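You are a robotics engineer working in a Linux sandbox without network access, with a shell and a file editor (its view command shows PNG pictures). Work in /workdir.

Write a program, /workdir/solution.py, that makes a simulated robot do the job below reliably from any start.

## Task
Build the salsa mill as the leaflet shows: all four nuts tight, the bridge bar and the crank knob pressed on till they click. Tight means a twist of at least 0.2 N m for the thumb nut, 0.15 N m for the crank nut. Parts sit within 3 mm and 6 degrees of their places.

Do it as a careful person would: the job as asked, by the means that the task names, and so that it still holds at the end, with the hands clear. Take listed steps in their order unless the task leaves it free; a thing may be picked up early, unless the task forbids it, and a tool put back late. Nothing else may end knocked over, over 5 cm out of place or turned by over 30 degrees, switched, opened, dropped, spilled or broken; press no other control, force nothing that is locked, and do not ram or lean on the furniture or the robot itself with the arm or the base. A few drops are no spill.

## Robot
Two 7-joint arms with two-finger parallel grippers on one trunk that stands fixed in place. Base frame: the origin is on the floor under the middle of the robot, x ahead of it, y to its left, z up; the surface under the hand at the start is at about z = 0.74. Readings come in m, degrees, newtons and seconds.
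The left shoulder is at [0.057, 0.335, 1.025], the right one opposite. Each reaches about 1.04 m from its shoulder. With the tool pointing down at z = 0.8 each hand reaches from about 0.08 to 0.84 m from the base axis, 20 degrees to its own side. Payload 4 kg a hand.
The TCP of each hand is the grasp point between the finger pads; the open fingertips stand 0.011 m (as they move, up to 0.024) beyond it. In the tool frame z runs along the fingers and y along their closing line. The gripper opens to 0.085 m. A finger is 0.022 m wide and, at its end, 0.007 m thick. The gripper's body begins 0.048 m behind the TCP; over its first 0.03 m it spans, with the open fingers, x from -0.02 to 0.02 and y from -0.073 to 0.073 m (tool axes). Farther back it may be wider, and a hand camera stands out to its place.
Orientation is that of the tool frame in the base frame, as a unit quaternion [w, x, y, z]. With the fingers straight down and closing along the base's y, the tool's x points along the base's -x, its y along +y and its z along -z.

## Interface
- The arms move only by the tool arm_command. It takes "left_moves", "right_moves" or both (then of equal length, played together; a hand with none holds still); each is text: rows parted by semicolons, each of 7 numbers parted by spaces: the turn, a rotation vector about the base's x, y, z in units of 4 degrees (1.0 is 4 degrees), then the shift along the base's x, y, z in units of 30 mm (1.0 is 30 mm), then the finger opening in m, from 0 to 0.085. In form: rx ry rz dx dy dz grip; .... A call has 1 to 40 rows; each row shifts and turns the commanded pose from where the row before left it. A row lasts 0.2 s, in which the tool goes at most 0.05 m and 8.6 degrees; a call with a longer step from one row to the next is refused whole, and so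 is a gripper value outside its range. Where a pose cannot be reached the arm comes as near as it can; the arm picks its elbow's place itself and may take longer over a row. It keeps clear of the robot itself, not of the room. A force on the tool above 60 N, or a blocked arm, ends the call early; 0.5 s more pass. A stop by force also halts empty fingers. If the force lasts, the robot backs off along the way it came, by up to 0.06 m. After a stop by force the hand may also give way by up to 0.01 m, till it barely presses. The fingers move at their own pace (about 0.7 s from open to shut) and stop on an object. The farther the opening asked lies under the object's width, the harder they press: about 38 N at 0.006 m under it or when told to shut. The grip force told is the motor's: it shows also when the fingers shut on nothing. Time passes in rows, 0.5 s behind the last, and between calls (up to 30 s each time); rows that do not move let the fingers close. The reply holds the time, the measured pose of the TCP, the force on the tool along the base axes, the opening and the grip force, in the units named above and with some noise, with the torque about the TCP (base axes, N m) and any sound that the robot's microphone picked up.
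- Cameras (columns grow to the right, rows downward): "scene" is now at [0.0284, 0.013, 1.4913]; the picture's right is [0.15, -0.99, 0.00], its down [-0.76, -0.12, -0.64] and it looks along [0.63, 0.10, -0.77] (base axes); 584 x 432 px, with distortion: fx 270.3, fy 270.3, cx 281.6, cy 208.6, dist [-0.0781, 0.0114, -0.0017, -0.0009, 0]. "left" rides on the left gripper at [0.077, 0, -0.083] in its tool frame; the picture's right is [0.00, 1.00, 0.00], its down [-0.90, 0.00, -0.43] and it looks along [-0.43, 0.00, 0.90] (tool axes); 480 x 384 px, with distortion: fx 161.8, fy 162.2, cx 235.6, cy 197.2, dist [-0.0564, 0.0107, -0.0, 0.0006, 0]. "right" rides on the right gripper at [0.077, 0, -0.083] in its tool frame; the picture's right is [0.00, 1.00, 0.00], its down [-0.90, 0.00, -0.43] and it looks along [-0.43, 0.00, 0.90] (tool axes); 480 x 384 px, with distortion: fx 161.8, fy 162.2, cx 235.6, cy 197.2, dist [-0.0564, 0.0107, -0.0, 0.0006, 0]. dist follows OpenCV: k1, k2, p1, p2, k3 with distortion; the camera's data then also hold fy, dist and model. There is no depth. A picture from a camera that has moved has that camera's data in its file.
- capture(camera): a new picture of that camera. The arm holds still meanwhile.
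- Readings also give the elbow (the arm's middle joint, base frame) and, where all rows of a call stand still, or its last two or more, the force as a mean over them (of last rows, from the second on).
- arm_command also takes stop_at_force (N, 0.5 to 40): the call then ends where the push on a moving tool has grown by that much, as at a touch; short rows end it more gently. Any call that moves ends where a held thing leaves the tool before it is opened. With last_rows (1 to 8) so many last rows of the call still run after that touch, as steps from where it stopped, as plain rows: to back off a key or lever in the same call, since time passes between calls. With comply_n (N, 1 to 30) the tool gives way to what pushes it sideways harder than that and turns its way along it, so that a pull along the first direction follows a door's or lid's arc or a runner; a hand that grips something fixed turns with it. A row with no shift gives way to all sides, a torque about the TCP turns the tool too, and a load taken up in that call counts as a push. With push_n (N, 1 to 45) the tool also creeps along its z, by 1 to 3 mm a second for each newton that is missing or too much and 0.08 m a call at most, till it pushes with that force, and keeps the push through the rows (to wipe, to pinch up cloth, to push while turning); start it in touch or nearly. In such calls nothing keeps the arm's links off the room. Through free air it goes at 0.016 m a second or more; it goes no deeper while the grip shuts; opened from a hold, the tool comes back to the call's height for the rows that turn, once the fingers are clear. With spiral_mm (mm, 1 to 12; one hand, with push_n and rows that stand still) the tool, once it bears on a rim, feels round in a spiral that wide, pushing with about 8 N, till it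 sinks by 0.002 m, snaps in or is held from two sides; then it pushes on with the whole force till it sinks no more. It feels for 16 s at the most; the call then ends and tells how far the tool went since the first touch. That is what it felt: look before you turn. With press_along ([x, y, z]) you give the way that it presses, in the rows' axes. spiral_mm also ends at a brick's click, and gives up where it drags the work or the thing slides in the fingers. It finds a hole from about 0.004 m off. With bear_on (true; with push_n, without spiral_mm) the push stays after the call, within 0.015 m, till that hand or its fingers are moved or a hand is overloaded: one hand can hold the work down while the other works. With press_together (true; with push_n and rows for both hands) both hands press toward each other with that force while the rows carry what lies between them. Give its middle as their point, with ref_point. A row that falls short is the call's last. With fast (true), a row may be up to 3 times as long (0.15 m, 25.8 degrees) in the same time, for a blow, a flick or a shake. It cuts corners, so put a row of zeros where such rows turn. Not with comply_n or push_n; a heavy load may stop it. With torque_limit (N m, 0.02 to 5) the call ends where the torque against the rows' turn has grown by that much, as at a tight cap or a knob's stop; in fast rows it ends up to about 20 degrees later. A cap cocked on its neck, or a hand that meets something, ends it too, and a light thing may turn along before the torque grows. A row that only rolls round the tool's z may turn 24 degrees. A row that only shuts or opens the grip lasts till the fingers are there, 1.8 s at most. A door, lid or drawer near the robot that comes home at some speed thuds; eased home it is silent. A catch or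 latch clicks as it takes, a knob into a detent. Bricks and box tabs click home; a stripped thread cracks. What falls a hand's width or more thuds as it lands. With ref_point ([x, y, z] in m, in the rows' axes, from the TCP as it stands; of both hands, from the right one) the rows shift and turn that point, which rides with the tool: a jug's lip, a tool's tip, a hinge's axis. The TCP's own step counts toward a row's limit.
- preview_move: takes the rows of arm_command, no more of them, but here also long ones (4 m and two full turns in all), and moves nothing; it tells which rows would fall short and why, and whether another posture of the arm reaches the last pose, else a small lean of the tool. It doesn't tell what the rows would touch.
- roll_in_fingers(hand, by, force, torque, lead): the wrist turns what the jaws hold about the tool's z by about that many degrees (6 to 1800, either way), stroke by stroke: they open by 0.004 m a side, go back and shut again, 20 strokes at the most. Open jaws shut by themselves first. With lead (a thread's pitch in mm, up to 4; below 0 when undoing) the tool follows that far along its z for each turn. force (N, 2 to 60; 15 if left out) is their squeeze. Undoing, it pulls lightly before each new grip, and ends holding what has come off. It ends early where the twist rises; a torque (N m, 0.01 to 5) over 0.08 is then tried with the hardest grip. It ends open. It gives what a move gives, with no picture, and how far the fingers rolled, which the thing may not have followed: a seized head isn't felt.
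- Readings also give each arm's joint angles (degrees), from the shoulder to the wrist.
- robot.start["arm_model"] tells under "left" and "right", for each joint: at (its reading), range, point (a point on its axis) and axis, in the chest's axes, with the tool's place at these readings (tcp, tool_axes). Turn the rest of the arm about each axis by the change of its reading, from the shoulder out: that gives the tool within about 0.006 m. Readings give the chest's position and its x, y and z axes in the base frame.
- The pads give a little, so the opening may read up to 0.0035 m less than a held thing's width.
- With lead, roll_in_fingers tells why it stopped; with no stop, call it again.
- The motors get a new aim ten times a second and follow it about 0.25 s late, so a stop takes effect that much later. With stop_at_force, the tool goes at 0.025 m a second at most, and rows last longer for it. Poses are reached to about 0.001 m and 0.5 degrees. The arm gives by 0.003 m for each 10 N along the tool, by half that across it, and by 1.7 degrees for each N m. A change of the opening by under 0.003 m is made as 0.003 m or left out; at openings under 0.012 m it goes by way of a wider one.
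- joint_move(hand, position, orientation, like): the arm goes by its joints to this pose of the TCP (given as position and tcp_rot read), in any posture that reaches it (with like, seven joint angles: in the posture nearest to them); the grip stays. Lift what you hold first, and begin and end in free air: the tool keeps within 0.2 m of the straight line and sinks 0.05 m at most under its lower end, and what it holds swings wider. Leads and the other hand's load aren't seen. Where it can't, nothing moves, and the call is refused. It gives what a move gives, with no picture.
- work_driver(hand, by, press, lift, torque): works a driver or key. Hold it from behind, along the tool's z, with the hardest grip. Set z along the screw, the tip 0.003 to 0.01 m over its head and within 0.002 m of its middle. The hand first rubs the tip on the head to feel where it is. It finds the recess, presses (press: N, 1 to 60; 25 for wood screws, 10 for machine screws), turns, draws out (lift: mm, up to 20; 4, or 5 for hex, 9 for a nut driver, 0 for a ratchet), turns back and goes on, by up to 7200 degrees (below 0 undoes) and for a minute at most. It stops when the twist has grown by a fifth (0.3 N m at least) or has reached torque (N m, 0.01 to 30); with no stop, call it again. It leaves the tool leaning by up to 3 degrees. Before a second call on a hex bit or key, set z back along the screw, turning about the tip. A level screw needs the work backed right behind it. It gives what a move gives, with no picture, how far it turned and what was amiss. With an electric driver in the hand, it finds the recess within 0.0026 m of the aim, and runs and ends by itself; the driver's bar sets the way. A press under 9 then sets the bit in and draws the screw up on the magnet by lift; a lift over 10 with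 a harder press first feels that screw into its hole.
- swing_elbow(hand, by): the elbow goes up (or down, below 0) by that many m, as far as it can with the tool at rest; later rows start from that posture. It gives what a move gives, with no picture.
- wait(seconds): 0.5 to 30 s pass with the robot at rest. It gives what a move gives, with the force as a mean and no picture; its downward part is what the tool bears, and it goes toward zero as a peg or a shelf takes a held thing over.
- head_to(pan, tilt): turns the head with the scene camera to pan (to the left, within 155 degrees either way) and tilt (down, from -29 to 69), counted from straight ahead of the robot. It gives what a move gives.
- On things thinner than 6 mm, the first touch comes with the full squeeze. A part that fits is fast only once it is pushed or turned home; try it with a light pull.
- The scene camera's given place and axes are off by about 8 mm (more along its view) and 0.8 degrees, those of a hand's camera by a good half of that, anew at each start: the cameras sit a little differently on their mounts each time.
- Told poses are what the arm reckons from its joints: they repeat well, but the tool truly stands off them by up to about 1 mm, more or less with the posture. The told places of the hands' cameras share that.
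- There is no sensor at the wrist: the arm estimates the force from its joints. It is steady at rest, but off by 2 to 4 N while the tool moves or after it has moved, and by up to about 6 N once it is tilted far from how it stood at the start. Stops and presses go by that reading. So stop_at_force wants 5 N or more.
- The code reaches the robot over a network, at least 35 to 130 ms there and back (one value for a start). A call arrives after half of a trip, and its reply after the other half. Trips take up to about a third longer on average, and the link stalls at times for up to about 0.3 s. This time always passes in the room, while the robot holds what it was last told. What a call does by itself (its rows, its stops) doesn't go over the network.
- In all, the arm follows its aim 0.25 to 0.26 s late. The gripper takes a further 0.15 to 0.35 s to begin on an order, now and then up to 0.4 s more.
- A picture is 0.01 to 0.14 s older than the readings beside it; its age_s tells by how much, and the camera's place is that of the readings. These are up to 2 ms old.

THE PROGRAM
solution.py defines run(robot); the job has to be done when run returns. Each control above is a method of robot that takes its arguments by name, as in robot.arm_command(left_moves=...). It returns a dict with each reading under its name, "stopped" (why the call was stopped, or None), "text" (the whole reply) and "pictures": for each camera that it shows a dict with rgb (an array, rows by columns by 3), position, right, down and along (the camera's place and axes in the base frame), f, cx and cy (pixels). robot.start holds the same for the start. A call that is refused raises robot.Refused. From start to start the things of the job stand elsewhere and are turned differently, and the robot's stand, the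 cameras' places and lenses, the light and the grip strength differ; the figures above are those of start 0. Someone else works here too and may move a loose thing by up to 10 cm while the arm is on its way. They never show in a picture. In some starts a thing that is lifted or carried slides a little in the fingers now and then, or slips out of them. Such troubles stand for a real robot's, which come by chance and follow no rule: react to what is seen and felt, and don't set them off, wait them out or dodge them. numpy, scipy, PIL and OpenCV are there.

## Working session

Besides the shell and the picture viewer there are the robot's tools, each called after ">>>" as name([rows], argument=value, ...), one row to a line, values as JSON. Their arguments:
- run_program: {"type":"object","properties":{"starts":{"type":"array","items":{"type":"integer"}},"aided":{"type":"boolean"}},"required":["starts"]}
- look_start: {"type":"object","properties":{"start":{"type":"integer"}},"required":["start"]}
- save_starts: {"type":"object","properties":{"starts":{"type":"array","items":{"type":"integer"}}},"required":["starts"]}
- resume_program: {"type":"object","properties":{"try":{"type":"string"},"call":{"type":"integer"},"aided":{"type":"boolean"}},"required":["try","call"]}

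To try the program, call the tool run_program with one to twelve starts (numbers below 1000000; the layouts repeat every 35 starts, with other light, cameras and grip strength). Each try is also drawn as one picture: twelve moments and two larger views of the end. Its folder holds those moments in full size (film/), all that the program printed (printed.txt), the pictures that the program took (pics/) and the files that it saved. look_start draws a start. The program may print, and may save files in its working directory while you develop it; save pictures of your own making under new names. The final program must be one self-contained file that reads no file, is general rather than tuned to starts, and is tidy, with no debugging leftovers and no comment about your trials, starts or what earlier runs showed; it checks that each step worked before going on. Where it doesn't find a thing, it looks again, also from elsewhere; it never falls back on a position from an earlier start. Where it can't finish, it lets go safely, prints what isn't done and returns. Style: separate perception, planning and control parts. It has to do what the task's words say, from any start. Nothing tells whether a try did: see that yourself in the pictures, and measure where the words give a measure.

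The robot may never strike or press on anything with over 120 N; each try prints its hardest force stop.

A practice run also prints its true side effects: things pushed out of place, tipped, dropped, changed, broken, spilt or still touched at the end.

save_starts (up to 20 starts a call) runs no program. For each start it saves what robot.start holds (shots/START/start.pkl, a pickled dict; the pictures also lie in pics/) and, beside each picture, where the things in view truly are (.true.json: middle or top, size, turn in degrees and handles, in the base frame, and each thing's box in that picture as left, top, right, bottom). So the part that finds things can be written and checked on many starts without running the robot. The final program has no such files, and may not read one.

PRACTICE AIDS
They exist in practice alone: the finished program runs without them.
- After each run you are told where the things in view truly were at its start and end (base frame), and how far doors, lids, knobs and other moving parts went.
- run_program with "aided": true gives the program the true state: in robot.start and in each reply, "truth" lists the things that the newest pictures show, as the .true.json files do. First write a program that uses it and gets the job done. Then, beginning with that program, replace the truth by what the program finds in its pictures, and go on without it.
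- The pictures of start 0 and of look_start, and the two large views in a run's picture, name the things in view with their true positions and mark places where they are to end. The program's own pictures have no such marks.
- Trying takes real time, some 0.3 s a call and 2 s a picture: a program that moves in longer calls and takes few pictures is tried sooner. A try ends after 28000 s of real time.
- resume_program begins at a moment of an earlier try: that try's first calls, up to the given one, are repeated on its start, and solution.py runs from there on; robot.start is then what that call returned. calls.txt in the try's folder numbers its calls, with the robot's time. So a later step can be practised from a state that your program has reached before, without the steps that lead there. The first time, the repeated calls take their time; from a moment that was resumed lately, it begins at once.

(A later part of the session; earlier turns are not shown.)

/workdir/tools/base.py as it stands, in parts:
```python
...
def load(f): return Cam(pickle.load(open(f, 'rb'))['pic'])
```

>>> run_program(starts=[81,59,35,36,38,39,40,41,42,43,44,50], aided=true)

```text
start 81: the program ran to its end; ended at 3140 s after 1257 calls; force stops 0; side effects: none; picture: runs/025_start81/film.png
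truly, at the start (base frame, m): mill base middle [0.544, 0.101, 0.814], turned -89.0 degrees; catch bowl middle [0.348, 0.243, 0.781], turned 49.0 degrees; mill leg middle [0.636, 0.272, 0.802], turned -85.0 degrees; mill leg middle [0.576, 0.267, 0.802], turned -85.0 degrees; mill leg middle [0.516, 0.262, 0.802], turned -85.0 degrees; carrier ring middle [0.553, 0.441, 0.772], turned -85.0 degrees; hopper middle [0.614, -0.101, 0.789], turned -5.0 degrees; sieve disc middle [0.438, -0.093, 0.765], turned -91.0 degrees; paddle rotor middle [0.431, -0.285, 0.795], turned 26.0 degrees; coil spring middle [0.435, -0.343, 0.763], turned 162.0 degrees; crank arm middle [0.34, -0.282, 0.78], turned -91.0 degrees; thumb nut middle [0.306, 0.45, 0.753], turned 75.0 degrees; thumb nut middle [0.418, 0.495, 0.76], turned 50.0 degrees; thumb nut middle [0.311, 0.375, 0.751], turned 41.0 degrees; bridge bar middle [0.344, -0.128, 0.768], turned -91.0 degrees; crank nut middle [0.502, -0.359, 0.752], turned -172.0 degrees
truly, at the end (base frame, m): mill base middle [0.547, 0.102, 0.814], turned -88.0 degrees; catch bowl middle [0.546, 0.103, 0.789], turned 35.0 degrees; mill leg middle [0.508, 0.032, 0.81], turned -103.0 degrees; mill leg middle [0.504, 0.171, 0.81], turned -126.0 degrees; carrier ring middle [0.559, 0.103, 0.868], turned -88.0 degrees; hopper middle [0.547, 0.102, 0.885], turned -88.0 degrees; sieve disc middle [0.548, 0.101, 0.865], turned -74.0 degrees; paddle rotor middle [0.548, 0.102, 0.898], turned 92.0 degrees; coil spring middle [0.548, 0.102, 0.896], turned 176.0 degrees; crank arm middle [0.547, 0.069, 0.935], turned -90.0 degrees; thumb nut middle [0.509, 0.032, 0.876], turned 155.0 degrees; thumb nut middle [0.504, 0.17, 0.876], turned -133.0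 degrees; bridge bar middle [0.547, 0.102, 0.912], turned -88.0 degrees; crank nut middle [0.582, 0.109, 0.868], turned 53.0 degrees; crank knob middle [0.582, -0.239, 0.765], turned 72.0 degrees; carrier board middle [0.491, 0.385, 0.758], turned -85.0 degrees
put the crank nut in its place: the fingers did not close on the crank nut as planned.
put the crank nut in its place: no grasp is within reach.
put the crank nut in its place: the crank nut is not where it was.
put the crank nut in its place: no grasp is within reach.
put the crank nut in its place: the crank nut is not where it was.
put the crank nut in its place: no crank nut is to be seen.
put the crank nut in its place: the crank nut is not where it was.
put the crank nut in its place: no crank nut is to be seen.
put the crank nut in its place: the crank nut is not where it was.
Not done: could not put the crank nut in its place; the leaflet's later steps are left undone.

start 59: the program ran to its end; ended at 2701 s after 982 calls; force stops 0; side effects: none; picture: runs/025_start59/film.png
truly, at the start (base frame, m): mill base middle [0.704, 0.103, 0.814], turned -84.0 degrees; catch bowl middle [0.5, 0.32, 0.781], turned -52.0 degrees; mill leg middle [0.78, 0.265, 0.802], turned -90.0 degrees; mill leg middle [0.72, 0.265, 0.802], turned -90.0 degrees; mill leg middle [0.66, 0.265, 0.802], turned -90.0 degrees; carrier ring middle [0.712, 0.44, 0.772], turned -90.0 degrees; hopper middle [0.758, -0.115, 0.789], turned -1.0 degrees; sieve disc middle [0.49, 0.09, 0.753], turned 165.0 degrees; paddle rotor middle [0.846, -0.379, 0.783], turned -96.0 degrees; coil spring middle [0.595, -0.052, 0.763], turned -158.0 degrees; crank arm middle [0.487, -0.291, 0.78], turned -89.0 degrees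; thumb nut middle [0.456, 0.467, 0.748], turned 103.0 degrees; thumb nut middle [0.497, 0.575, 0.748], turned -16.0 degrees; thumb nut middle [0.557, 0.542, 0.76], turned 172.0 degrees; bridge bar middle [0.485, -0.137, 0.768], turned -89.0 degrees; crank nut middle [0.838, -0.269, 0.748], turned 174.0 degrees
truly, at the end (base frame, m): mill base middle [0.553, 0.082, 0.814], turned -142.0 degrees; catch bowl middle [0.552, 0.082, 0.789], turned -75.0 degrees; mill leg middle [0.601, 0.019, 0.81], turned -113.0 degrees; mill leg middle [0.473, 0.071, 0.81], turned -112.0 degrees; mill leg middle [0.584, 0.156, 0.81], turned -97.0 degrees; carrier ring middle [0.542, 0.079, 0.868], turned 98.0 degrees; hopper middle [0.552, 0.082, 0.885], turned -82.0 degrees; sieve disc middle [0.552, 0.081, 0.865], turned 172.0 degrees; paddle rotor middle [0.553, 0.081, 0.898], turned -89.0 degrees; coil spring middle [0.552, 0.08, 0.896], turned -153.0 degrees; crank arm middle [0.549, 0.113, 0.936], turned 96.0 degrees; thumb nut middle [0.584, 0.156, 0.876], turned 32.0 degrees; thumb nut middle [0.602, 0.018, 0.876], turned -85.0 degrees; thumb nut middle [0.474, 0.071, 0.876], turned 82.0 degrees; bridge bar middle [0.552, 0.082, 0.912], turned 97.0 degrees; crank nut middle [0.552, 0.081, 0.939], turned 106.0 degrees
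The salsa mill is built.

start 35: the program ran to its end; ended at 2799 s after 1052 calls; force stops 0; side effects: none; picture: runs/025_start35/film.png
truly, at the start (base frame, m): mill base middle [0.659, 0.15, 0.814], turned -81.0 degrees; catch bowl middle [0.498, 0.407, 0.781], turned 179.0 degrees; mill leg middle [0.73, 0.315, 0.802], turned -90.0 degrees; mill leg middle [0.67, 0.315, 0.802], turned -90.0 degrees; mill leg middle [0.61, 0.315, 0.802], turned -90.0 degrees; carrier ring middle [0.662, 0.49, 0.772], turned -90.0 degrees; hopper middle [0.722, -0.131, 0.789], turned -93.0 degrees; sieve disc middle [0.693, -0.391, 0.753], turned 162.0 degrees; paddle rotor middle [0.522, -0.32, 0.759], turned -166.0 degrees; coil spring middle [0.513, 0.039, 0.751], turned -46.0 degrees; crank arm middle [0.477, -0.261, 0.78], turned -93.0 degrees; thumb nut middle [0.511, 0.629, 0.748], turned -29.0 degrees; thumb nut middle [0.755, 0.372, 0.76], turned 117.0 degrees; thumb nut middle [0.455, 0.249, 0.748], turned 69.0 degrees; bridge bar middle [0.486, -0.107, 0.768], turned -93.0 degrees; crank nut middle [0.594, -0.14, 0.76], turned -38.0 degrees
truly, at the end (base frame, m): mill base middle [0.521, 0.116, 0.814], turned -127.0 degrees; catch bowl middle [0.522, 0.116, 0.789], turned 141.0 degrees; mill leg middle [0.447, 0.085, 0.81], turned -113.0 degrees; mill leg middle [0.531, 0.195, 0.81], turned -97.0 degrees; carrier ring middle [0.511, 0.11, 0.868], turned 113.0 degrees; hopper middle [0.521, 0.116, 0.885], turned -68.0 degrees; sieve disc middle [0.522, 0.115, 0.865], turned -144.0 degrees; paddle rotor middle [0.522, 0.115, 0.898], turned 111.0 degrees; coil spring middle [0.522, 0.116, 0.896], turned -12.0 degrees; crank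 arm middle [0.51, 0.145, 0.936], turned 110.0 degrees; thumb nut middle [0.585, 0.067, 0.876], turned -112.0 degrees; thumb nut middle [0.447, 0.085, 0.876], turned 36.0 degrees; thumb nut middle [0.532, 0.195, 0.876], turned 30.0 degrees; bridge bar middle [0.521, 0.116, 0.912], turned -68.0 degrees; crank nut middle [0.522, 0.116, 0.939], turned -156.0 degrees; crank knob middle [0.499, 0.176, 0.952], turned -18.0 degrees
The salsa mill is built.

start 36: the program ran to its end; ended at 2323 s after 849 calls; force stops 0; side effects: none; picture: runs/025_start36/film.png
truly, at the start (base frame, m): mill base middle [0.622, 0.09, 0.814], turned -84.0 degrees; catch bowl middle [0.44, 0.312, 0.781], turned 104.0 degrees; mill leg middle [0.735, 0.325, 0.802], turned -86.0 degrees; mill leg middle [0.675, 0.321, 0.802], turned -86.0 degrees; mill leg middle [0.615, 0.316, 0.802], turned -86.0 degrees; carrier ring middle [0.653, 0.495, 0.772], turned -86.0 degrees; hopper middle [0.662, -0.165, 0.789], turned -95.0 degrees; sieve disc middle [0.487, -0.111, 0.765], turned -90.0 degrees; paddle rotor middle [0.449, -0.35, 0.795], turned 82.0 degrees; coil spring middle [0.407, 0.103, 0.751], turned 51.0 degrees; crank arm middle [0.395, -0.303, 0.78], turned -90.0 degrees; thumb nut middle [0.352, 0.364, 0.748], turned -106.0 degrees; thumb nut middle [0.467, 0.406, 0.76], turned 150.0 degrees; thumb nut middle [0.401, 0.535, 0.751], turned 123.0 degrees; bridge bar middle [0.394, -0.149, 0.768], turned -90.0 degrees; crank nut middle [0.644, -0.409, 0.748], turned 135.0 degrees
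truly, at the end (base frame, m): mill base middle [0.56, 0.076, 0.814], turned -112.0 degrees; catch bowl middle [0.56, 0.076, 0.789], turned 83.0 degrees; mill leg middle [0.496, 0.027, 0.81], turned -127.0 degrees; mill leg middle [0.549, 0.156, 0.81], turned -97.0 degrees; carrier ring middle [0.571, 0.072, 0.868], turned -112.0 degrees; hopper middle [0.561, 0.076, 0.885], turned -112.0 degrees; sieve disc middle [0.56, 0.078, 0.865], turned -81.0 degrees; paddle rotor middle [0.561, 0.078, 0.898], turned 64.0 degrees; crank arm middle [0.547, 0.048, 0.936], turned -115.0 degrees; thumb nut middle [0.496, 0.028, 0.876], turned 178.0 degrees; thumb nut middle [0.549, 0.156, 0.876], turned 79.0 degrees; thumb nut middle [0.634, 0.046, 0.876], turned -32.0 degrees; bridge bar middle [0.561, 0.076, 0.912], turned -112.0 degrees; crank nut middle [0.561, 0.077, 0.939], turned 170.0 degrees; crank knob middle [0.534, 0.019, 0.952], turned -143.0 degrees; carrier board middle [0.591, 0.44, 0.758], turned -86.0 degrees
The salsa mill is built.

start 38: the program ran to its end; ended at 2263 s after 806 calls; force stops 0; side effects: none; picture: runs/025_start38/film.png
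truly, at the start (base frame, m): mill base middle [0.588, 0.007, 0.814], turned -95.0 degrees; catch bowl middle [0.508, 0.251, 0.781], turned -95.0 degrees; mill leg middle [0.739, 0.195, 0.802], turned -95.0 degrees; mill leg middle [0.679, 0.201, 0.802], turned -95.0 degrees; mill leg middle [0.619, 0.206, 0.802], turned -95.0 degrees; carrier ring middle [0.686, 0.376, 0.772], turned -95.0 degrees; hopper middle [0.538, -0.275, 0.789], turned 22.0 degrees; sieve disc middle [0.396, -0.008, 0.753], turned -71.0 degrees; paddle rotor middle [0.469, -0.429, 0.795], turned -3.0 degrees; coil spring middle [0.733, -0.283, 0.751], turned 63.0 degrees; crank arm middle [0.382, -0.387, 0.78], turned -92.0 degrees; thumb nut middle [0.524, 0.511, 0.748], turned -169.0 degrees; thumb nut middle [0.54, 0.402, 0.76], turned -60.0 degrees; thumb nut middle [0.35, 0.223, 0.748], turned -13.0 degrees; bridge bar middle [0.388, -0.233, 0.768], turned -92.0 degrees; crank nut middle [0.714, -0.472, 0.748], turned 135.0 degrees
truly, at the end (base frame, m): mill base middle [0.564, 0.012, 0.814], turned -81.0 degrees; catch bowl middle [0.565, 0.013, 0.789], turned -131.0 degrees; mill leg middle [0.643, 0.025, 0.81], turned -111.0 degrees; mill leg middle [0.535, -0.062, 0.81], turned -127.0 degrees; mill leg middle [0.515, 0.074, 0.81], turned -112.0 degrees; carrier ring middle [0.576, 0.014, 0.868], turned -81.0 degrees; hopper middle [0.564, 0.013, 0.885], turned 98.0 degrees; sieve disc middle [0.563, 0.014, 0.865], turned -56.0 degrees; paddle rotor middle [0.564, 0.013, 0.898], turned 96.0 degrees; coil spring middle [0.563, 0.013, 0.896], turned 65.0 degrees; crank arm middle [0.57, -0.018, 0.936], turned -80.0 degrees; thumb nut middle [0.643, 0.024, 0.876], turned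 156.0 degrees; thumb nut middle [0.535, -0.062, 0.876], turned -134.0 degrees; thumb nut middle [0.514, 0.075, 0.876], turned -34.0 degrees; bridge bar middle [0.564, 0.013, 0.912], turned -82.0 degrees; crank nut middle [0.564, 0.013, 0.939], turned 79.0 degrees
The salsa mill is built.

start 39: the program ran to its end; ended at 3162 s after 1185 calls; force stops 0; side effects: none; picture: runs/025_start39/film.png
truly, at the start (base frame, m): mill base middle [0.525, 0.135, 0.814], turned -90.0 degrees; catch bowl middle [0.38, 0.413, 0.781], turned -121.0 degrees; mill leg middle [0.652, 0.299, 0.802], turned -110.0 degrees; mill leg middle [0.596, 0.319, 0.802], turned -110.0 degrees; mill leg middle [0.539, 0.339, 0.802], turned -110.0 degrees; carrier ring middle [0.646, 0.486, 0.772], turned -110.0 degrees; hopper middle [0.567, -0.116, 0.789], turned -91.0 degrees; sieve disc middle [0.424, -0.066, 0.765], turned -91.0 degrees; paddle rotor middle [0.509, -0.38, 0.751], turned 38.0 degrees; coil spring middle [0.41, -0.265, 0.763], turned -167.0 degrees; crank arm middle [0.327, -0.256, 0.78], turned -91.0 degrees; thumb nut middle [0.566, 0.387, 0.76], turned -19.0 degrees; thumb nut middle [0.646, 0.355, 0.76], turned -148.0 degrees; thumb nut middle [0.47, 0.489, 0.76], turned 27.0 degrees; bridge bar middle [0.33, -0.102, 0.768], turned -91.0 degrees; crank nut middle [0.372, -0.217, 0.76], turned -13.0 degrees
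truly, at the end (base frame, m): mill base middle [0.509, 0.118, 0.814], turned -96.0 degrees; catch bowl middle [0.51, 0.117, 0.789], turned -157.0 degrees; mill leg middle [0.589, 0.11, 0.81], turned -126.0 degrees; mill leg middle [0.461, 0.053, 0.81], turned -141.0 degrees; mill leg middle [0.476, 0.192, 0.81], turned -126.0 degrees; carrier ring middle [0.521, 0.117, 0.868], turned -96.0 degrees; hopper middle [0.509, 0.118, 0.885], turned -96.0 degrees; sieve disc middle [0.508, 0.12, 0.865], turned -71.0 degrees; paddle rotor middle [0.508, 0.119, 0.898], turned 78.0 degrees; coil spring middle [0.508, 0.12, 0.896], turned -127.0 degrees; crank arm middle [0.506, 0.087, 0.936], turned -95.0 degrees; thumb nut middle [0.476, 0.191, 0.876], turned -93.0 degrees; thumb nut middle [0.461, 0.053, 0.876], turned 139.0 degrees; thumb nut middle [0.588, 0.109, 0.876], turned -50.0 degrees; bridge bar middle [0.509, 0.118, 0.912], turned -96.0 degrees; crank nut middle [0.508, 0.119, 0.939], turned -85.0 degrees
put the crank nut in its place: the crank nut is not where it was.
put the knob in its place: the knob slipped out of the fingers.
The salsa mill is built.

start 40: the program ran to its end; ended at 3279 s after 1248 calls; force stops 0; side effects: none; picture: runs/025_start40/film.png
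truly, at the start (base frame, m): mill base middle [0.563, 0.151, 0.814], turned -88.0 degrees; catch bowl middle [0.474, 0.419, 0.781], turned 111.0 degrees; mill leg middle [0.755, 0.405, 0.802], turned -74.0 degrees; mill leg middle [0.697, 0.389, 0.802], turned -74.0 degrees; mill leg middle [0.639, 0.373, 0.802], turned -74.0 degrees; carrier ring middle [0.642, 0.555, 0.772], turned -74.0 degrees; hopper middle [0.621, -0.112, 0.789], turned -88.0 degrees; sieve disc middle [0.475, -0.07, 0.765], turned -88.0 degrees; paddle rotor middle [0.439, -0.383, 0.753], turned -48.0 degrees; coil spring middle [0.416, 0.081, 0.751], turned 124.0 degrees; crank arm middle [0.389, -0.265, 0.78], turned -88.0 degrees; thumb nut middle [0.35, 0.542, 0.748], turned 176.0 degrees; thumb nut middle [0.374, 0.245, 0.748], turned -16.0 degrees; thumb nut middle [0.356, 0.604, 0.748], turned -100.0 degrees; bridge bar middle [0.384, -0.111, 0.768], turned -88.0 degrees; crank nut middle [0.501, -0.228, 0.76], turned -170.0 degrees
truly, at the end (base frame, m): mill base middle [0.517, 0.12, 0.814], turned -104.0 degrees; catch bowl middle [0.517, 0.119, 0.789], turned 67.0 degrees; mill leg middle [0.594, 0.1, 0.81], turned -104.0 degrees; mill leg middle [0.461, 0.062, 0.81], turned -120.0 degrees; mill leg middle [0.495, 0.196, 0.81], turned -89.0 degrees; carrier ring middle [0.529, 0.117, 0.868], turned -104.0 degrees; hopper middle [0.517, 0.12, 0.885], turned -104.0 degrees; sieve disc middle [0.517, 0.122, 0.865], turned -63.0 degrees; paddle rotor middle [0.517, 0.12, 0.898], turned 67.0 degrees; crank arm middle [0.51, 0.088, 0.936], turned -106.0 degrees; thumb nut middle [0.461, 0.062, 0.876], turned 65.0 degrees; thumb nut middle [0.495, 0.197, 0.876], turned -29.0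 degrees; thumb nut middle [0.595, 0.1, 0.876], turned 172.0 degrees; bridge bar middle [0.517, 0.12, 0.912], turned -104.0 degrees; crank nut middle [0.518, 0.118, 0.939], turned -134.0 degrees; crank knob middle [0.501, 0.056, 0.951], turned -34.0 degrees
The salsa mill is built.

start 41: the program ran to its end; ended at 2304 s after 847 calls; force stops 0; side effects: none; picture: runs/025_start41/film.png
truly, at the start (base frame, m): mill base middle [0.575, 0.15, 0.814], turned -90.0 degrees; catch bowl middle [0.554, 0.343, 0.781], turned 26.0 degrees; mill leg middle [0.782, 0.39, 0.802], turned -75.0 degrees; mill leg middle [0.724, 0.375, 0.802], turned -75.0 degrees; mill leg middle [0.666, 0.359, 0.802], turned -75.0 degrees; carrier ring middle [0.671, 0.542, 0.772], turned -75.0 degrees; hopper middle [0.637, -0.09, 0.789], turned -90.0 degrees; sieve disc middle [0.494, -0.02, 0.765], turned -170.0 degrees; paddle rotor middle [0.634, -0.343, 0.783], turned -135.0 degrees; coil spring middle [0.405, 0.196, 0.751], turned -59.0 degrees; crank arm middle [0.4, -0.234, 0.78], turned -90.0 degrees; thumb nut middle [0.527, 0.589, 0.76], turned -47.0 degrees; thumb nut middle [0.546, 0.51, 0.76], turned -116.0 degrees; thumb nut middle [0.466, 0.548, 0.76], turned -11.0 degrees; bridge bar middle [0.4, -0.08, 0.768], turned -90.0 degrees; crank nut middle [0.461, -0.19, 0.76], turned -49.0 degrees
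truly, at the end (base frame, m): mill base middle [0.511, 0.14, 0.814], turned -118.0 degrees; catch bowl middle [0.511, 0.14, 0.789], turned -2.0 degrees; mill leg middle [0.582, 0.103, 0.81], turned -102.0 degrees; mill leg middle [0.443, 0.097, 0.81], turned -118.0 degrees; mill leg middle [0.507, 0.221, 0.81], turned -87.0 degrees; carrier ring middle [0.522, 0.135, 0.868], turned -118.0 degrees; hopper middle [0.511, 0.14, 0.885], turned -118.0 degrees; sieve disc middle [0.511, 0.142, 0.865], turned -149.0 degrees; paddle rotor middle [0.511, 0.141, 0.898], turned -121.0 degrees; crank arm middle [0.496, 0.112, 0.936], turned -118.0 degrees; thumb nut middle [0.582, 0.103, 0.876], turned -144.0 degrees; thumb nut middle [0.507, 0.22, 0.876], turned 166.0 degrees; thumb nut middle [0.443, 0.097, 0.876], turned -108.0 degrees; bridge bar middle [0.511, 0.14, 0.912], turned -117.0 degrees; crank nut middle [0.511, 0.14, 0.939], turned -45.0 degrees; crank knob middle [0.481, 0.084, 0.952], turned -107.0 degrees
The salsa mill is built.

start 42: the program ran to its end; ended at 3034 s after 1116 calls; force stops 0; side effects: none; picture: runs/025_start42/film.png
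truly, at the start (base frame, m): mill base middle [0.625, 0.1, 0.814], turned -90.0 degrees; catch bowl middle [0.48, 0.291, 0.781], turned -70.0 degrees; mill leg middle [0.73, 0.265, 0.802], turned -90.0 degrees; mill leg middle [0.67, 0.265, 0.802], turned -90.0 degrees; mill leg middle [0.61, 0.265, 0.802], turned -90.0 degrees; carrier ring middle [0.662, 0.44, 0.772], turned -90.0 degrees; hopper middle [0.659, -0.157, 0.789], turned -86.0 degrees; sieve disc middle [0.446, 0.081, 0.753], turned -3.0 degrees; paddle rotor middle [0.576, -0.362, 0.795], turned 174.0 degrees; coil spring middle [0.521, -0.257, 0.763], turned 33.0 degrees; crank arm middle [0.441, -0.337, 0.78], turned -88.0 degrees; thumb nut middle [0.575, 0.572, 0.748], turned 36.0 degrees; thumb nut middle [0.518, 0.499, 0.76], turned 101.0 degrees; thumb nut middle [0.419, 0.192, 0.748], turned -168.0 degrees; bridge bar middle [0.437, -0.183, 0.768], turned -88.0 degrees; crank nut middle [0.727, -0.305, 0.76], turned 0.0 degrees
truly, at the end (base frame, m): mill base middle [0.569, 0.078, 0.814], turned -113.0 degrees; catch bowl middle [0.569, 0.077, 0.789], turned -93.0 degrees; mill leg middle [0.506, 0.029, 0.81], turned -112.0 degrees; mill leg middle [0.559, 0.158, 0.81], turned -98.0 degrees; carrier ring middle [0.581, 0.074, 0.868], turned -112.0 degrees; hopper middle [0.57, 0.079, 0.885], turned -112.0 degrees; sieve disc middle [0.57, 0.08, 0.865], turned -11.0 degrees; paddle rotor middle [0.57, 0.079, 0.898], turned -110.0 degrees; crank arm middle [0.559, 0.049, 0.936], turned -110.0 degrees; thumb nut middle [0.643, 0.047, 0.876], turned -32.0 degrees; thumb nut middle [0.506, 0.029, 0.876], turned 6.0 degrees; thumb nut middle [0.559, 0.157, 0.876], turned 165.0 degrees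; bridge bar middle [0.57, 0.079, 0.912], turned -112.0 degrees; crank nut middle [0.57, 0.079, 0.939], turned -106.0 degrees; crank knob middle [0.547, 0.019, 0.952], turned -92.0 degrees; carrier board middle [0.595, 0.39, 0.758], turned -90.0 degrees
put the thumb nut in its place: the thumb nut slipped out of the fingers.
The salsa mill is built.

start 43: the program ran to its end; ended at 2696 s after 993 calls; force stops 0; side effects: none; picture: runs/025_start43/film.png
truly, at the start (base frame, m): mill base middle [0.535, 0.144, 0.814], turned -83.0 degrees; catch bowl middle [0.455, 0.368, 0.781], turned -95.0 degrees; mill leg middle [0.662, 0.345, 0.802], turned -94.0 degrees; mill leg middle [0.602, 0.35, 0.802], turned -94.0 degrees; mill leg middle [0.542, 0.355, 0.802], turned -94.0 degrees; carrier ring middle [0.607, 0.525, 0.772], turned -94.0 degrees; hopper middle [0.637, -0.09, 0.789], turned -90.0 degrees; sieve disc middle [0.493, -0.042, 0.765], turned -90.0 degrees; paddle rotor middle [0.65, -0.329, 0.783], turned 14.0 degrees; coil spring middle [0.363, -0.024, 0.751], turned 8.0 degrees; crank arm middle [0.4, -0.234, 0.78], turned -90.0 degrees; thumb nut middle [0.428, 0.498, 0.76], turned -4.0 degrees; thumb nut middle [0.374, 0.563, 0.76], turned -94.0 degrees; thumb nut middle [0.698, 0.401, 0.76], turned 63.0 degrees; bridge bar middle [0.4, -0.08, 0.768], turned -90.0 degrees; crank nut middle [0.416, -0.324, 0.748], turned 130.0 degrees
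truly, at the end (base frame, m): mill base middle [0.5, 0.132, 0.814], turned -101.0 degrees; catch bowl middle [0.5, 0.132, 0.789], turned -121.0 degrees; mill leg middle [0.58, 0.117, 0.81], turned -116.0 degrees; mill leg middle [0.447, 0.072, 0.81], turned -132.0 degrees; mill leg middle [0.475, 0.207, 0.81], turned -116.0 degrees; carrier ring middle [0.512, 0.13, 0.868], turned -101.0 degrees; hopper middle [0.502, 0.132, 0.885], turned -101.0 degrees; sieve disc middle [0.502, 0.134, 0.865], turned -86.0 degrees; paddle rotor middle [0.501, 0.133, 0.898], turned 75.0 degrees; crank arm middle [0.495, 0.101, 0.936], turned -104.0 degrees; thumb nut middle [0.475, 0.208, 0.876], turned -56.0 degrees; thumb nut middle [0.579, 0.117, 0.876], turned 171.0 degrees; thumb nut middle [0.447, 0.072, 0.876], turned -17.0 degrees; bridge bar middle [0.502, 0.132, 0.912], turned 79.0 degrees; crank nut middle [0.502, 0.132, 0.939], turned -3.0 degrees; crank knob middle [0.487, 0.07, 0.952], turned -124.0 degrees
The salsa mill is built.

start 44: the program ran to its end; ended at 2187 s after 801 calls; force stops 0; side effects: none; picture: runs/025_start44/film.png
truly, at the start (base frame, m): mill base middle [0.545, 0.089, 0.814], turned -95.0 degrees; catch bowl middle [0.392, 0.282, 0.781], turned -61.0 degrees; mill leg middle [0.657, 0.273, 0.802], turned -88.0 degrees; mill leg middle [0.597, 0.271, 0.802], turned -88.0 degrees; mill leg middle [0.537, 0.269, 0.802], turned -88.0 degrees; carrier ring middle [0.582, 0.446, 0.772], turned -88.0 degrees; hopper middle [0.563, -0.163, 0.789], turned 171.0 degrees; sieve disc middle [0.338, 0.06, 0.753], turned 173.0 degrees; paddle rotor middle [0.431, -0.328, 0.795], turned -108.0 degrees; coil spring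 middle [0.69, -0.301, 0.751], turned -122.0 degrees; crank arm middle [0.35, -0.284, 0.78], turned -90.0 degrees; thumb nut middle [0.336, 0.604, 0.748], turned 21.0 degrees; thumb nut middle [0.436, 0.584, 0.748], turned 92.0 degrees; thumb nut middle [0.409, 0.524, 0.76], turned -118.0 degrees; bridge bar middle [0.35, -0.13, 0.768], turned -90.0 degrees; crank nut middle [0.401, -0.075, 0.76], turned -91.0 degrees
truly, at the end (base frame, m): mill base middle [0.545, 0.089, 0.814], turned -95.0 degrees; catch bowl middle [0.545, 0.088, 0.789], turned -81.0 degrees; mill leg middle [0.625, 0.081, 0.81], turned -110.0 degrees; mill leg middle [0.499, 0.023, 0.81], turned -110.0 degrees; mill leg middle [0.512, 0.161, 0.81], turned -95.0 degrees; carrier ring middle [0.557, 0.088, 0.868], turned -95.0 degrees; hopper middle [0.546, 0.088, 0.885], turned -95.0 degrees; sieve disc middle [0.545, 0.089, 0.865], turned -161.0 degrees; paddle rotor middle [0.545, 0.088, 0.898], turned -100.0 degrees; crank arm middle [0.542, 0.056, 0.936], turned -97.0 degrees; thumb nut middle [0.624, 0.081, 0.876], turned -83.0 degrees; thumb nut middle [0.499, 0.023, 0.876], turned -24.0 degrees; thumb nut middle [0.511, 0.161, 0.876], turned 179.0 degrees; bridge bar middle [0.546, 0.088, 0.912], turned -95.0 degrees; crank nut middle [0.546, 0.088, 0.939], turned -79.0 degrees; crank knob middle [0.539, 0.024, 0.952], turned -67.0 degrees
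The salsa mill is built.

start 50: the program ran to its end; ended at 2555 s after 947 calls; force stops 0; side effects: none; picture: runs/025_start50/film.png
truly, at the start (base frame, m): mill base middle [0.592, -0.038, 0.814], turned -92.0 degrees; catch bowl middle [0.397, 0.0, 0.769], turned 79.0 degrees; mill leg middle [0.73, 0.131, 0.802], turned -102.0 degrees; mill leg middle [0.671, 0.143, 0.802], turned -102.0 degrees; mill leg middle [0.613, 0.155, 0.802], turned -102.0 degrees; carrier ring middle [0.698, 0.316, 0.772], turned -102.0 degrees; hopper middle [0.667, -0.284, 0.789], turned -92.0 degrees; sieve disc middle [0.525, -0.231, 0.765], turned -92.0 degrees; paddle rotor middle [0.515, -0.544, 0.783], turned 128.0 degrees; coil spring middle [0.398, -0.105, 0.751], turned 155.0 degrees; crank arm middle [0.424, -0.419, 0.78], turned -92.0 degrees; thumb nut middle [0.425, 0.218, 0.751], turned -120.0 degrees; thumb nut middle [0.602, 0.431, 0.76], turned 169.0 degrees; thumb nut middle [0.546, 0.346, 0.76], turned 156.0 degrees; bridge bar middle [0.43, -0.265, 0.768], turned -92.0 degrees; crank nut middle [0.606, -0.403, 0.76], turned 153.0 degrees
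truly, at the end (base frame, m): mill base middle [0.566, -0.049, 0.814], turned -104.0 degrees; catch bowl middle [0.567, -0.049, 0.789], turned 63.0 degrees; mill leg middle [0.51, -0.106, 0.81], turned -135.0 degrees; mill leg middle [0.545, 0.028, 0.81], turned -119.0 degrees; carrier ring middle [0.578, -0.052, 0.868], turned -104.0 degrees; hopper middle [0.567, -0.049, 0.885], turned -104.0 degrees; sieve disc middle [0.566, -0.048, 0.865], turned -77.0 degrees; paddle rotor middle [0.567, -0.048, 0.898], turned -104.0 degrees; coil spring middle [0.567, -0.048, 0.896], turned 156.0 degrees; crank arm middle [0.56, -0.08, 0.936], turned -103.0 degrees; thumb nut middle [0.545, 0.028, 0.876], turned -9.0 degrees; thumb nut middle [0.644, -0.069, 0.876], turned 86.0 degrees; thumb nut middle [0.51, -0.106, 0.876], turned 135.0 degrees; bridge bar middle [0.567, -0.049, 0.912], turned -104.0 degrees; crank nut middle [0.567, -0.049, 0.939], turned 36.0 degrees; crank knob middle [0.553, -0.112, 0.952], turned -84.0 degrees
The salsa mill is built.
```

```bash
cd /workdir; cp -r src src_backup_e; n=$(grep -n "inspected crank nut" runs/025_start81/trace.txt | head -1 | cut -d: -f1); tail -n +$((n-3)) runs/025_start81/trace.txt | sed 's/ q=\[[^]]*\]//' | cut -c1-190 | head -75
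```

```text
#658 t=1906 r wait1 seco=0.5 p=(499.9 -358.9 802.2) F=[-1.0, -0.3, -1.2] Tz=0.02 w=84.8 
#659 pic r
== #659 [3079/152] find crank nut 27 [(0.46, '(500 -360 749)', 14), (0.46, '(500 -360 749)', 14)] 1
== #659 [3079/152] inspected crank nut (499 -361 741) off (-48.8 -462.8 -196.0) 14.1 132.97
== #659 [3080/154] plan crank nut right seat 2.2 lean [19, 30] open (40)
#661 t=1916 r arm_24  p=(504.8 -378.1 808.5) F=[0.6, 0.2, -2.5] Tz=-0.04 w=40.9 
#662 t=1917 r wait1 seco=0.5 p=(504.9 -378.1 808.6) F=[0.5, 0.2, -2.6] Tz=-0.07 w=40.9 
#663 pic r
== #663 [3088/154] still there crank nut 0.49 (0.4 0.5 -0.2) 0.2
#664 t=1919 r arm_5 stop=12 p=(502.2 -371.3 789.6) F=[0.1, -0.5, -1.5] Tz=-0.05 w=40.9 
#665 t=1920 r arm_4 stop=12 p=(502.6 -368.5 779.1) F=[1.0, 0.6, -2.6] Tz=0.14 w=40.9 
#666 t=1922 r arm_3 stop=12 p=(502.2 -365.0 771.9) F=[-0.5, 0.9, -1.0] Tz=0.12 w=40.9 
#667 t=1923 r arm_1  p=(502.1 -365.1 771.8) F=[-0.6, 0.8, -0.7] Tz=0.1 w=29.7 
#668 t=1924 r arm_1  p=(502.1 -365.1 771.8) F=[-0.4, 0.8, -0.8] Tz=0.11 w=40.9 
#669 t=1927 r arm_10 stop=20 p=(505.3 -378.4 809.6) F=[0.3, -1.2, -1.1] Tz=0.08 w=40.9 
== #669 [3095/154] SETBACK the fingers did not close on the crank nut as planned
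#670 t=1930 r arm_8  p=(500.1 -358.8 804.0) F=[0.3, -0.3, -1.2] Tz=0.16 w=85.1 
#671 t=1931 r wait1 seco=0.5 p=(500.1 -358.8 803.9) F=[0.3, -0.2, -1.2] Tz=0.17 w=85.1 
#672 pic r
#673 t=1935 r arm_18  p=(499.9 -359.3 803.9) F=[-1.5, 1.6, -0.5] Tz=0.06 w=85.1 
#674 t=1936 r wait1 seco=0.5 p=(499.9 -359.3 804.1) F=[-1.5, 1.8, -0.6] Tz=0.08 w=85.1 
#675 pic r
== #675 [3104/157] find crank nut 27 [(0.42, '(501 -358 746)', 12), (0.42, '(501 -358 746)', 11)] 1
== #675 [3104/157] inspected crank nut (502 -357 738) off (-45.7 -458.2 -199.0) 12.0 131.57
== #675 [3116/168] plan crank nut right seat 10.6 lean [12, 0] open (35)
#677 t=1954 r arm_15  p=(496.5 -370.7 811.1) F=[-1.1, 2.6, -2.1] Tz=-0.04 w=35.6 
#678 t=1956 r wait1 seco=0.5 p=(496.7 -370.8 811.2) F=[-1.0, 2.5, -2.2] Tz=-0.04 w=35.6 
#679 pic r
== #679 [3128/168] still there crank nut 0.47 (-1.0 -0.4 0.7) 1.0
#680 t=1958 r arm_5 stop=12 p=(495.5 -368.2 792.5) F=[-0.6, -1.7, 0.2] Tz=0.05 w=35.6 
#681 t=1959 r arm_4 stop=12 p=(497.8 -366.1 780.5) F=[-0.8, -0.1, -1.1] Tz=0.17 w=35.6 
#682 t=1960 r arm_3 stop=12 p=(497.7 -364.2 773.1) F=[-0.6, -0.1, -1.4] Tz=0.06 w=35.6 
#683 t=1961 r arm_1  p=(497.7 -364.1 773.1) F=[-0.7, -0.2, -1.3] Tz=0.05 w=29.0 
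#684 t=1964 r arm_10 stop=20 p=(497.5 -363.6 812.4) F=[0.9, 0.8, -2.8] Tz=0.05 w=29.0 
#685 t=1965 r wait1 seco=0.5 p=(497.4 -363.7 812.2) F=[0.8, 0.7, -2.8] Tz=0.06 w=29.0 
#686 pic r
== #686 [3136/168] in hand crank nut 0.63 6 (-0.0 0.0 2.1) [1.8 0.6 0.3]
#687 t=1971 r arm_23  p=(547.2 99.7 997.5) F=[0.2, 0.1, -1.8] Tz=0.01 w=29.0 
#688 t=1972 r wait1 seco=0.5 p=(547.2 99.5 997.7) F=[0.2, 0.1, -1.9] Tz=0.04 w=29.0 
#689 pic r
== #689 [3144/168] in hand crank nut 0.61 6 (0.2 0.2 -0.0) [ 2.7 -1.5  0. ]
== #689 [3144/168]   mill 0.58 (0.2 -0.1 -0.8) 0.1 (546.6 101.7 739.5)
== #689 [3144/168]   part rotor 0.53 (0.2 0.2 -0.0) 0.6 0.0
== #689 [3144/168]   part crank 0.66 (0.5 -0.6 0.0) 1.1 0.0
#690 t=1974 r arm_4 stop=12 p=(546.5 101.1 986.1) F=[-0.3, 0.6, -0.9] Tz=0.09 w=29.0 
#691 t=1975 r arm_3 stop=12 p=(546.5 100.5 977.5) F=[-0.5, 0.8, -0.7] Tz=0.0 w=29.0 
#692 t=1977 r arm_5 stop=10 p=(547.2 100.0 973.9) F=[-2.1, -0.2, 7.9] Tz=-0.13 w=29.0 
== #692 [3152/169] lowered False (0.7 -0.4 4.6)
#693 t=1978 r arm_1  p=(547.5 99.6 973.8) F=[-1.3, 0.2, -1.4] Tz=-0.11 w=37.6 
#694 t=1981 r arm_9 stop=20 p=(543.4 98.5 1006.8) F=[0.4, 0.1, -2.0] Tz=-0.11 w=37.6 
#695 t=1987 r arm_26  p=(448.5 -559.1 1050.1) F=[-1.0, 0.0, -1.9] Tz=0.13 w=37.6 
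#696 t=1991 l arm_19  p=(548.2 102.0 1000.7) F=[-0.2, 1.0, -0.6] Tz=0.03 w=85.1 
#697 t=1992 l wait1 seco=0.5 p=(548.1 102.2 1000.9) F=[-0.2, 1.1, -0.5] Tz=0.03 w=85.1 
#698 pic l
#699 t=1997 l arm_18  p=(548.5 102.9 999.5) F=[-0.1, 3.6, -1.3] Tz=0.0 w=85.1 
#700 t=1998 l wait1 seco=0.5 p=(548.6 102.9 999.7) F=[0.0, 3.5, -1.5] Tz=0.01 w=85.1 
#701 pic l
== #701 [3174/169]   mill 0.61 (0.1 0.1 0.5) -0.2 (546.7 101.8 740.1)
== #701 [3174/170]   part rotor 0.48 (-0.1 -0.2 -0.0) -0.9 0.0
== #701 [3175/170]   part crank 0.55 (0.1 -0.5 -0.0) -0.2 0.0
== #701 [3175/170] sits crank nut 0.29 (3.1 0.7 1.5) 1.9 [(0.28, '(3 1 5)'), (0.21, '(-0 -0 17)'), (0.23, '(0 1 20)')]
== #701 [3183/178] find crank nut 26 [(0.5, '(585 107 865)', 0), (0.5, '(585 107 865)', 0)] 1
== #701 [3183/178] inspected crank nut (585 107 857) off (36.7 5.3 -80.5) 0.0 17.9
== #701 [3267/261] SETBACK no grasp is within reach
#702 t=2030 l arm_6  p=(583.9 107.0 962.7) F=[-1.0, 1.8, 1.4] Tz=-0.01 w=85.1 
#703 t=2032 l arm_5 stop=15 p=(584.8 107.0 945.2) F=[0.1, 3.3, 0.7] Tz=0.17 w=85.1 
#704 t=2033 l wait1 seco=0.5 p=(584.8 107.0 945.5) F=[-0.1, 3.4, 0.6] Tz=0.17 w=85.1 
#705 pic l
#706 t=2039 l arm_29  p=(585.3 107.4 945.6) F=[-1.5, 1.7, -1.3] Tz=0.12 w=85.1 
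#707 t=2040 l wait1 seco=0.5 p=(585.2 107.3 945.6) F=[-1.4, 1.8, -1.3] Tz=0.12 w=85.1 
#708 pic l
== #708 [3298/265] find crank nut 20 [((0.75), '(527 149 841)', 90), (0.57, '(565 84 867)', 11)] 1
== #708 [3298/265] inspected crank nut (531 142 841) off (-17.5 40.1 -96.2) 90.0 21.39
== #708 [3369/335] SETBACK no grasp is within reach
#709 t=2074 l arm_12  p=(526.2 149.9 943.7) F=[-1.7, 1.6, -0.6] Tz=0.07 w=85.1 
```

```bash
cd /workdir; for d in runs/025_start*; do echo "${d#runs/025_}: $(grep -h "X \(gauge\|reseat\)" $d/trace.txt | sed 's/== #[0-9]* \[[0-9/]*\] X //; s/ c-\?[0-9]* r-\?[0-9]*//g; s/gauge/G/; s/reseat/R/' | tr '\n' '|')"; done | cut -c1-420
```

```text
start35: G 5.5 rel5 n-129|G -5.2 rel-5 n109|R 5.2 rel-4 n109 -> rel-1 n-122|G -0.6 rel0 n94|
start36: G 1.0 rel1 n-74|
start38: G 2.5 rel4 n163|
start39: G 7.7 rel7 n17|G -4.4 rel-5 n-109|R 4.4 rel-5 n-108 -> rel-2 n17|G 8.7 rel8 n17|G -4.6 rel-5 n-108|R 4.6 rel-5 n-109 -> rel-2 n18|G 7.7 rel8 n17|G -5.2 rel-5 n-109|R 5.2 rel-5 n-107 -> rel-2 n21|G 7.8 rel8 n17|G -5.1 rel-5 n-109|R 5.1 rel-5 n-109 -> rel-1 n142|
start40: G 7.6 rel6 n-36|G 0.3 rel-1 n-120|R -0.3 rel0 n-119 -> rel0 n-19|G 9.2 rel8 n-20|G -9.8 rel-6 n-141|R 9.8 rel0 n-141 -> rel6 n-19|G 9.3 rel8 n-21|G 0.8 rel0 n-120|R -0.8 rel-1 n-119 -> rel-3 n-4|G 7.6 rel8 n-20|G -4.8 rel-5 n-149|R 4.8 rel-5 n-148 -> rel-4 n-20|
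start41: G 3.1 rel3 n76|
start42: G 5.2 rel5 n138|G -6.0 rel-5 n14|R 6.0 rel-3 n14 -> rel2 n151|G 9.0 rel10 n150|G -5.3 rel-5 n24|R 5.3 rel-5 n24 -> rel3 n152|G 8.0 rel8 n150|G -4.9 rel-5 n24|R 4.9 rel-5 n24 -> rel-4 n145|G -0.2 rel-1 n3|
start43: G 7.2 rel6 n-125|G 0.9 rel1 n118|R -0.9 rel1 n118 -> rel0 n-92|G 6.2 rel5 n100|G -7.3 rel-7 n-25|R 7.3 rel-6 n-24 -> rel-1 n-122|G 1.2 rel1 n102|
start44: G 3.5 rel3 n21|
start50: G 8.4 rel7 n-88|G -4.7 rel-5 n148|R 4.7 rel-2 n148 -> rel0 n-73|G 1.2 rel2 n140|
start59: G 4.8 rel5 n96|G -5.5 rel-6 n-28|R 5.5 rel-5 n-28 -> rel2 n112|G 4.7 rel5 n15|
start81: 
```

```bash
cd /workdir; cat tools/ov.py | head -30; python3 - <<'E'
import pickle
for n in (659,663,675,679,686,689,701):
    q=pickle.load(open(f'runs/025_start81/v/{n:04d}.pkl','rb')); print(n,[{k:v for k,v in t.items() if k!='name'} for t in q['truth'] if t['name']=='crank nut'])
E
OMP_NUM_THREADS=1 python3 tools/ov.py 025_start81 659 663 675 679 686 689 -k "crank nut" -r
```

```text
import sys; sys.path.insert(0,'/workdir/tools')
from lab import *
import argparse
a=argparse.ArgumentParser(); a.add_argument('run'); a.add_argument('n',nargs='+',type=int); a.add_argument('-k',default='base'); a.add_argument('-c',type=int,default=3); a.add_argument('-s',type=int,default=460); a.add_argument('-p',type=float,default=1.12); a.add_argument('-r',action='store_true'); a.add_argument('-g',type=float,default=1.15)
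a=a.parse_args()
if os.path.exists('/workdir/view/m.png'): os.remove('/workdir/view/m.png')
ims=[]
for n in a.n:
    v,S,L=LS(a.run,n)
    c=[t for t in S.things if t.kind.name==a.k] or S.things
    t=L.thing if L and L.thing in c else min(c,key=lambda t:norm(t.middle-v.tool.p))
    items=[(t.kind.shape,t.pose)]+[(o.kind.shape,o.pose) for o in S.things if o is not t and o.near(t,0.02) and o.kind in PARTS]
    if a.r: ims.append(overlay(v,items,a.s,a.p,a.g,draw=False))
    ims.append(overlay(v,items,a.s,a.p,a.g))
show(ims,a.c)
659 [{'centre': [0.502, -0.359, 0.752], 'size': [0.028, 0.028, 0.016], 'yaw': -172.0, 'tilt': 42, 'foot_top_z': [0.733, 0.771]}]
663 [{'centre': [0.502, -0.359, 0.752], 'size': [0.028, 0.028, 0.016], 'yaw': -172.0, 'tilt': 42, 'foot_top_z': [0.733, 0.771]}]
675 [{'centre': [0.502, -0.36, 0.752], 'size': [0.028, 0.028, 0.016], 'yaw': -171.0, 'tilt': 42, 'foot_top_z': [0.733, 0.771]}]
679 [{'centre': [0.502, -0.36, 0.752], 'size': [0.028, 0.028, 0.016], 'yaw': -171.0, 'tilt': 42, 'foot_top_z': [0.733, 0.771]}]
686 [{'centre': [0.501, -0.36, 0.791], 'size': [0.028, 0.028, 0.016], 'yaw': -171.0, 'tilt': 42, 'foot_top_z': [0.772, 0.81]}]
689 [{'centre': [0.548, 0.101, 0.976], 'size': [0.028, 0.028, 0.016], 'yaw': -125.0, 'tilt': 32, 'foot_top_z': [0.959, 0.992]}]
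701 [{'centre': [0.582, 0.109, 0.868], 'size': [0.028, 0.028, 0.016], 'yaw': 53.0, 'tilt': 90, 'foot_top_z': [0.851, 0.886]}]
```

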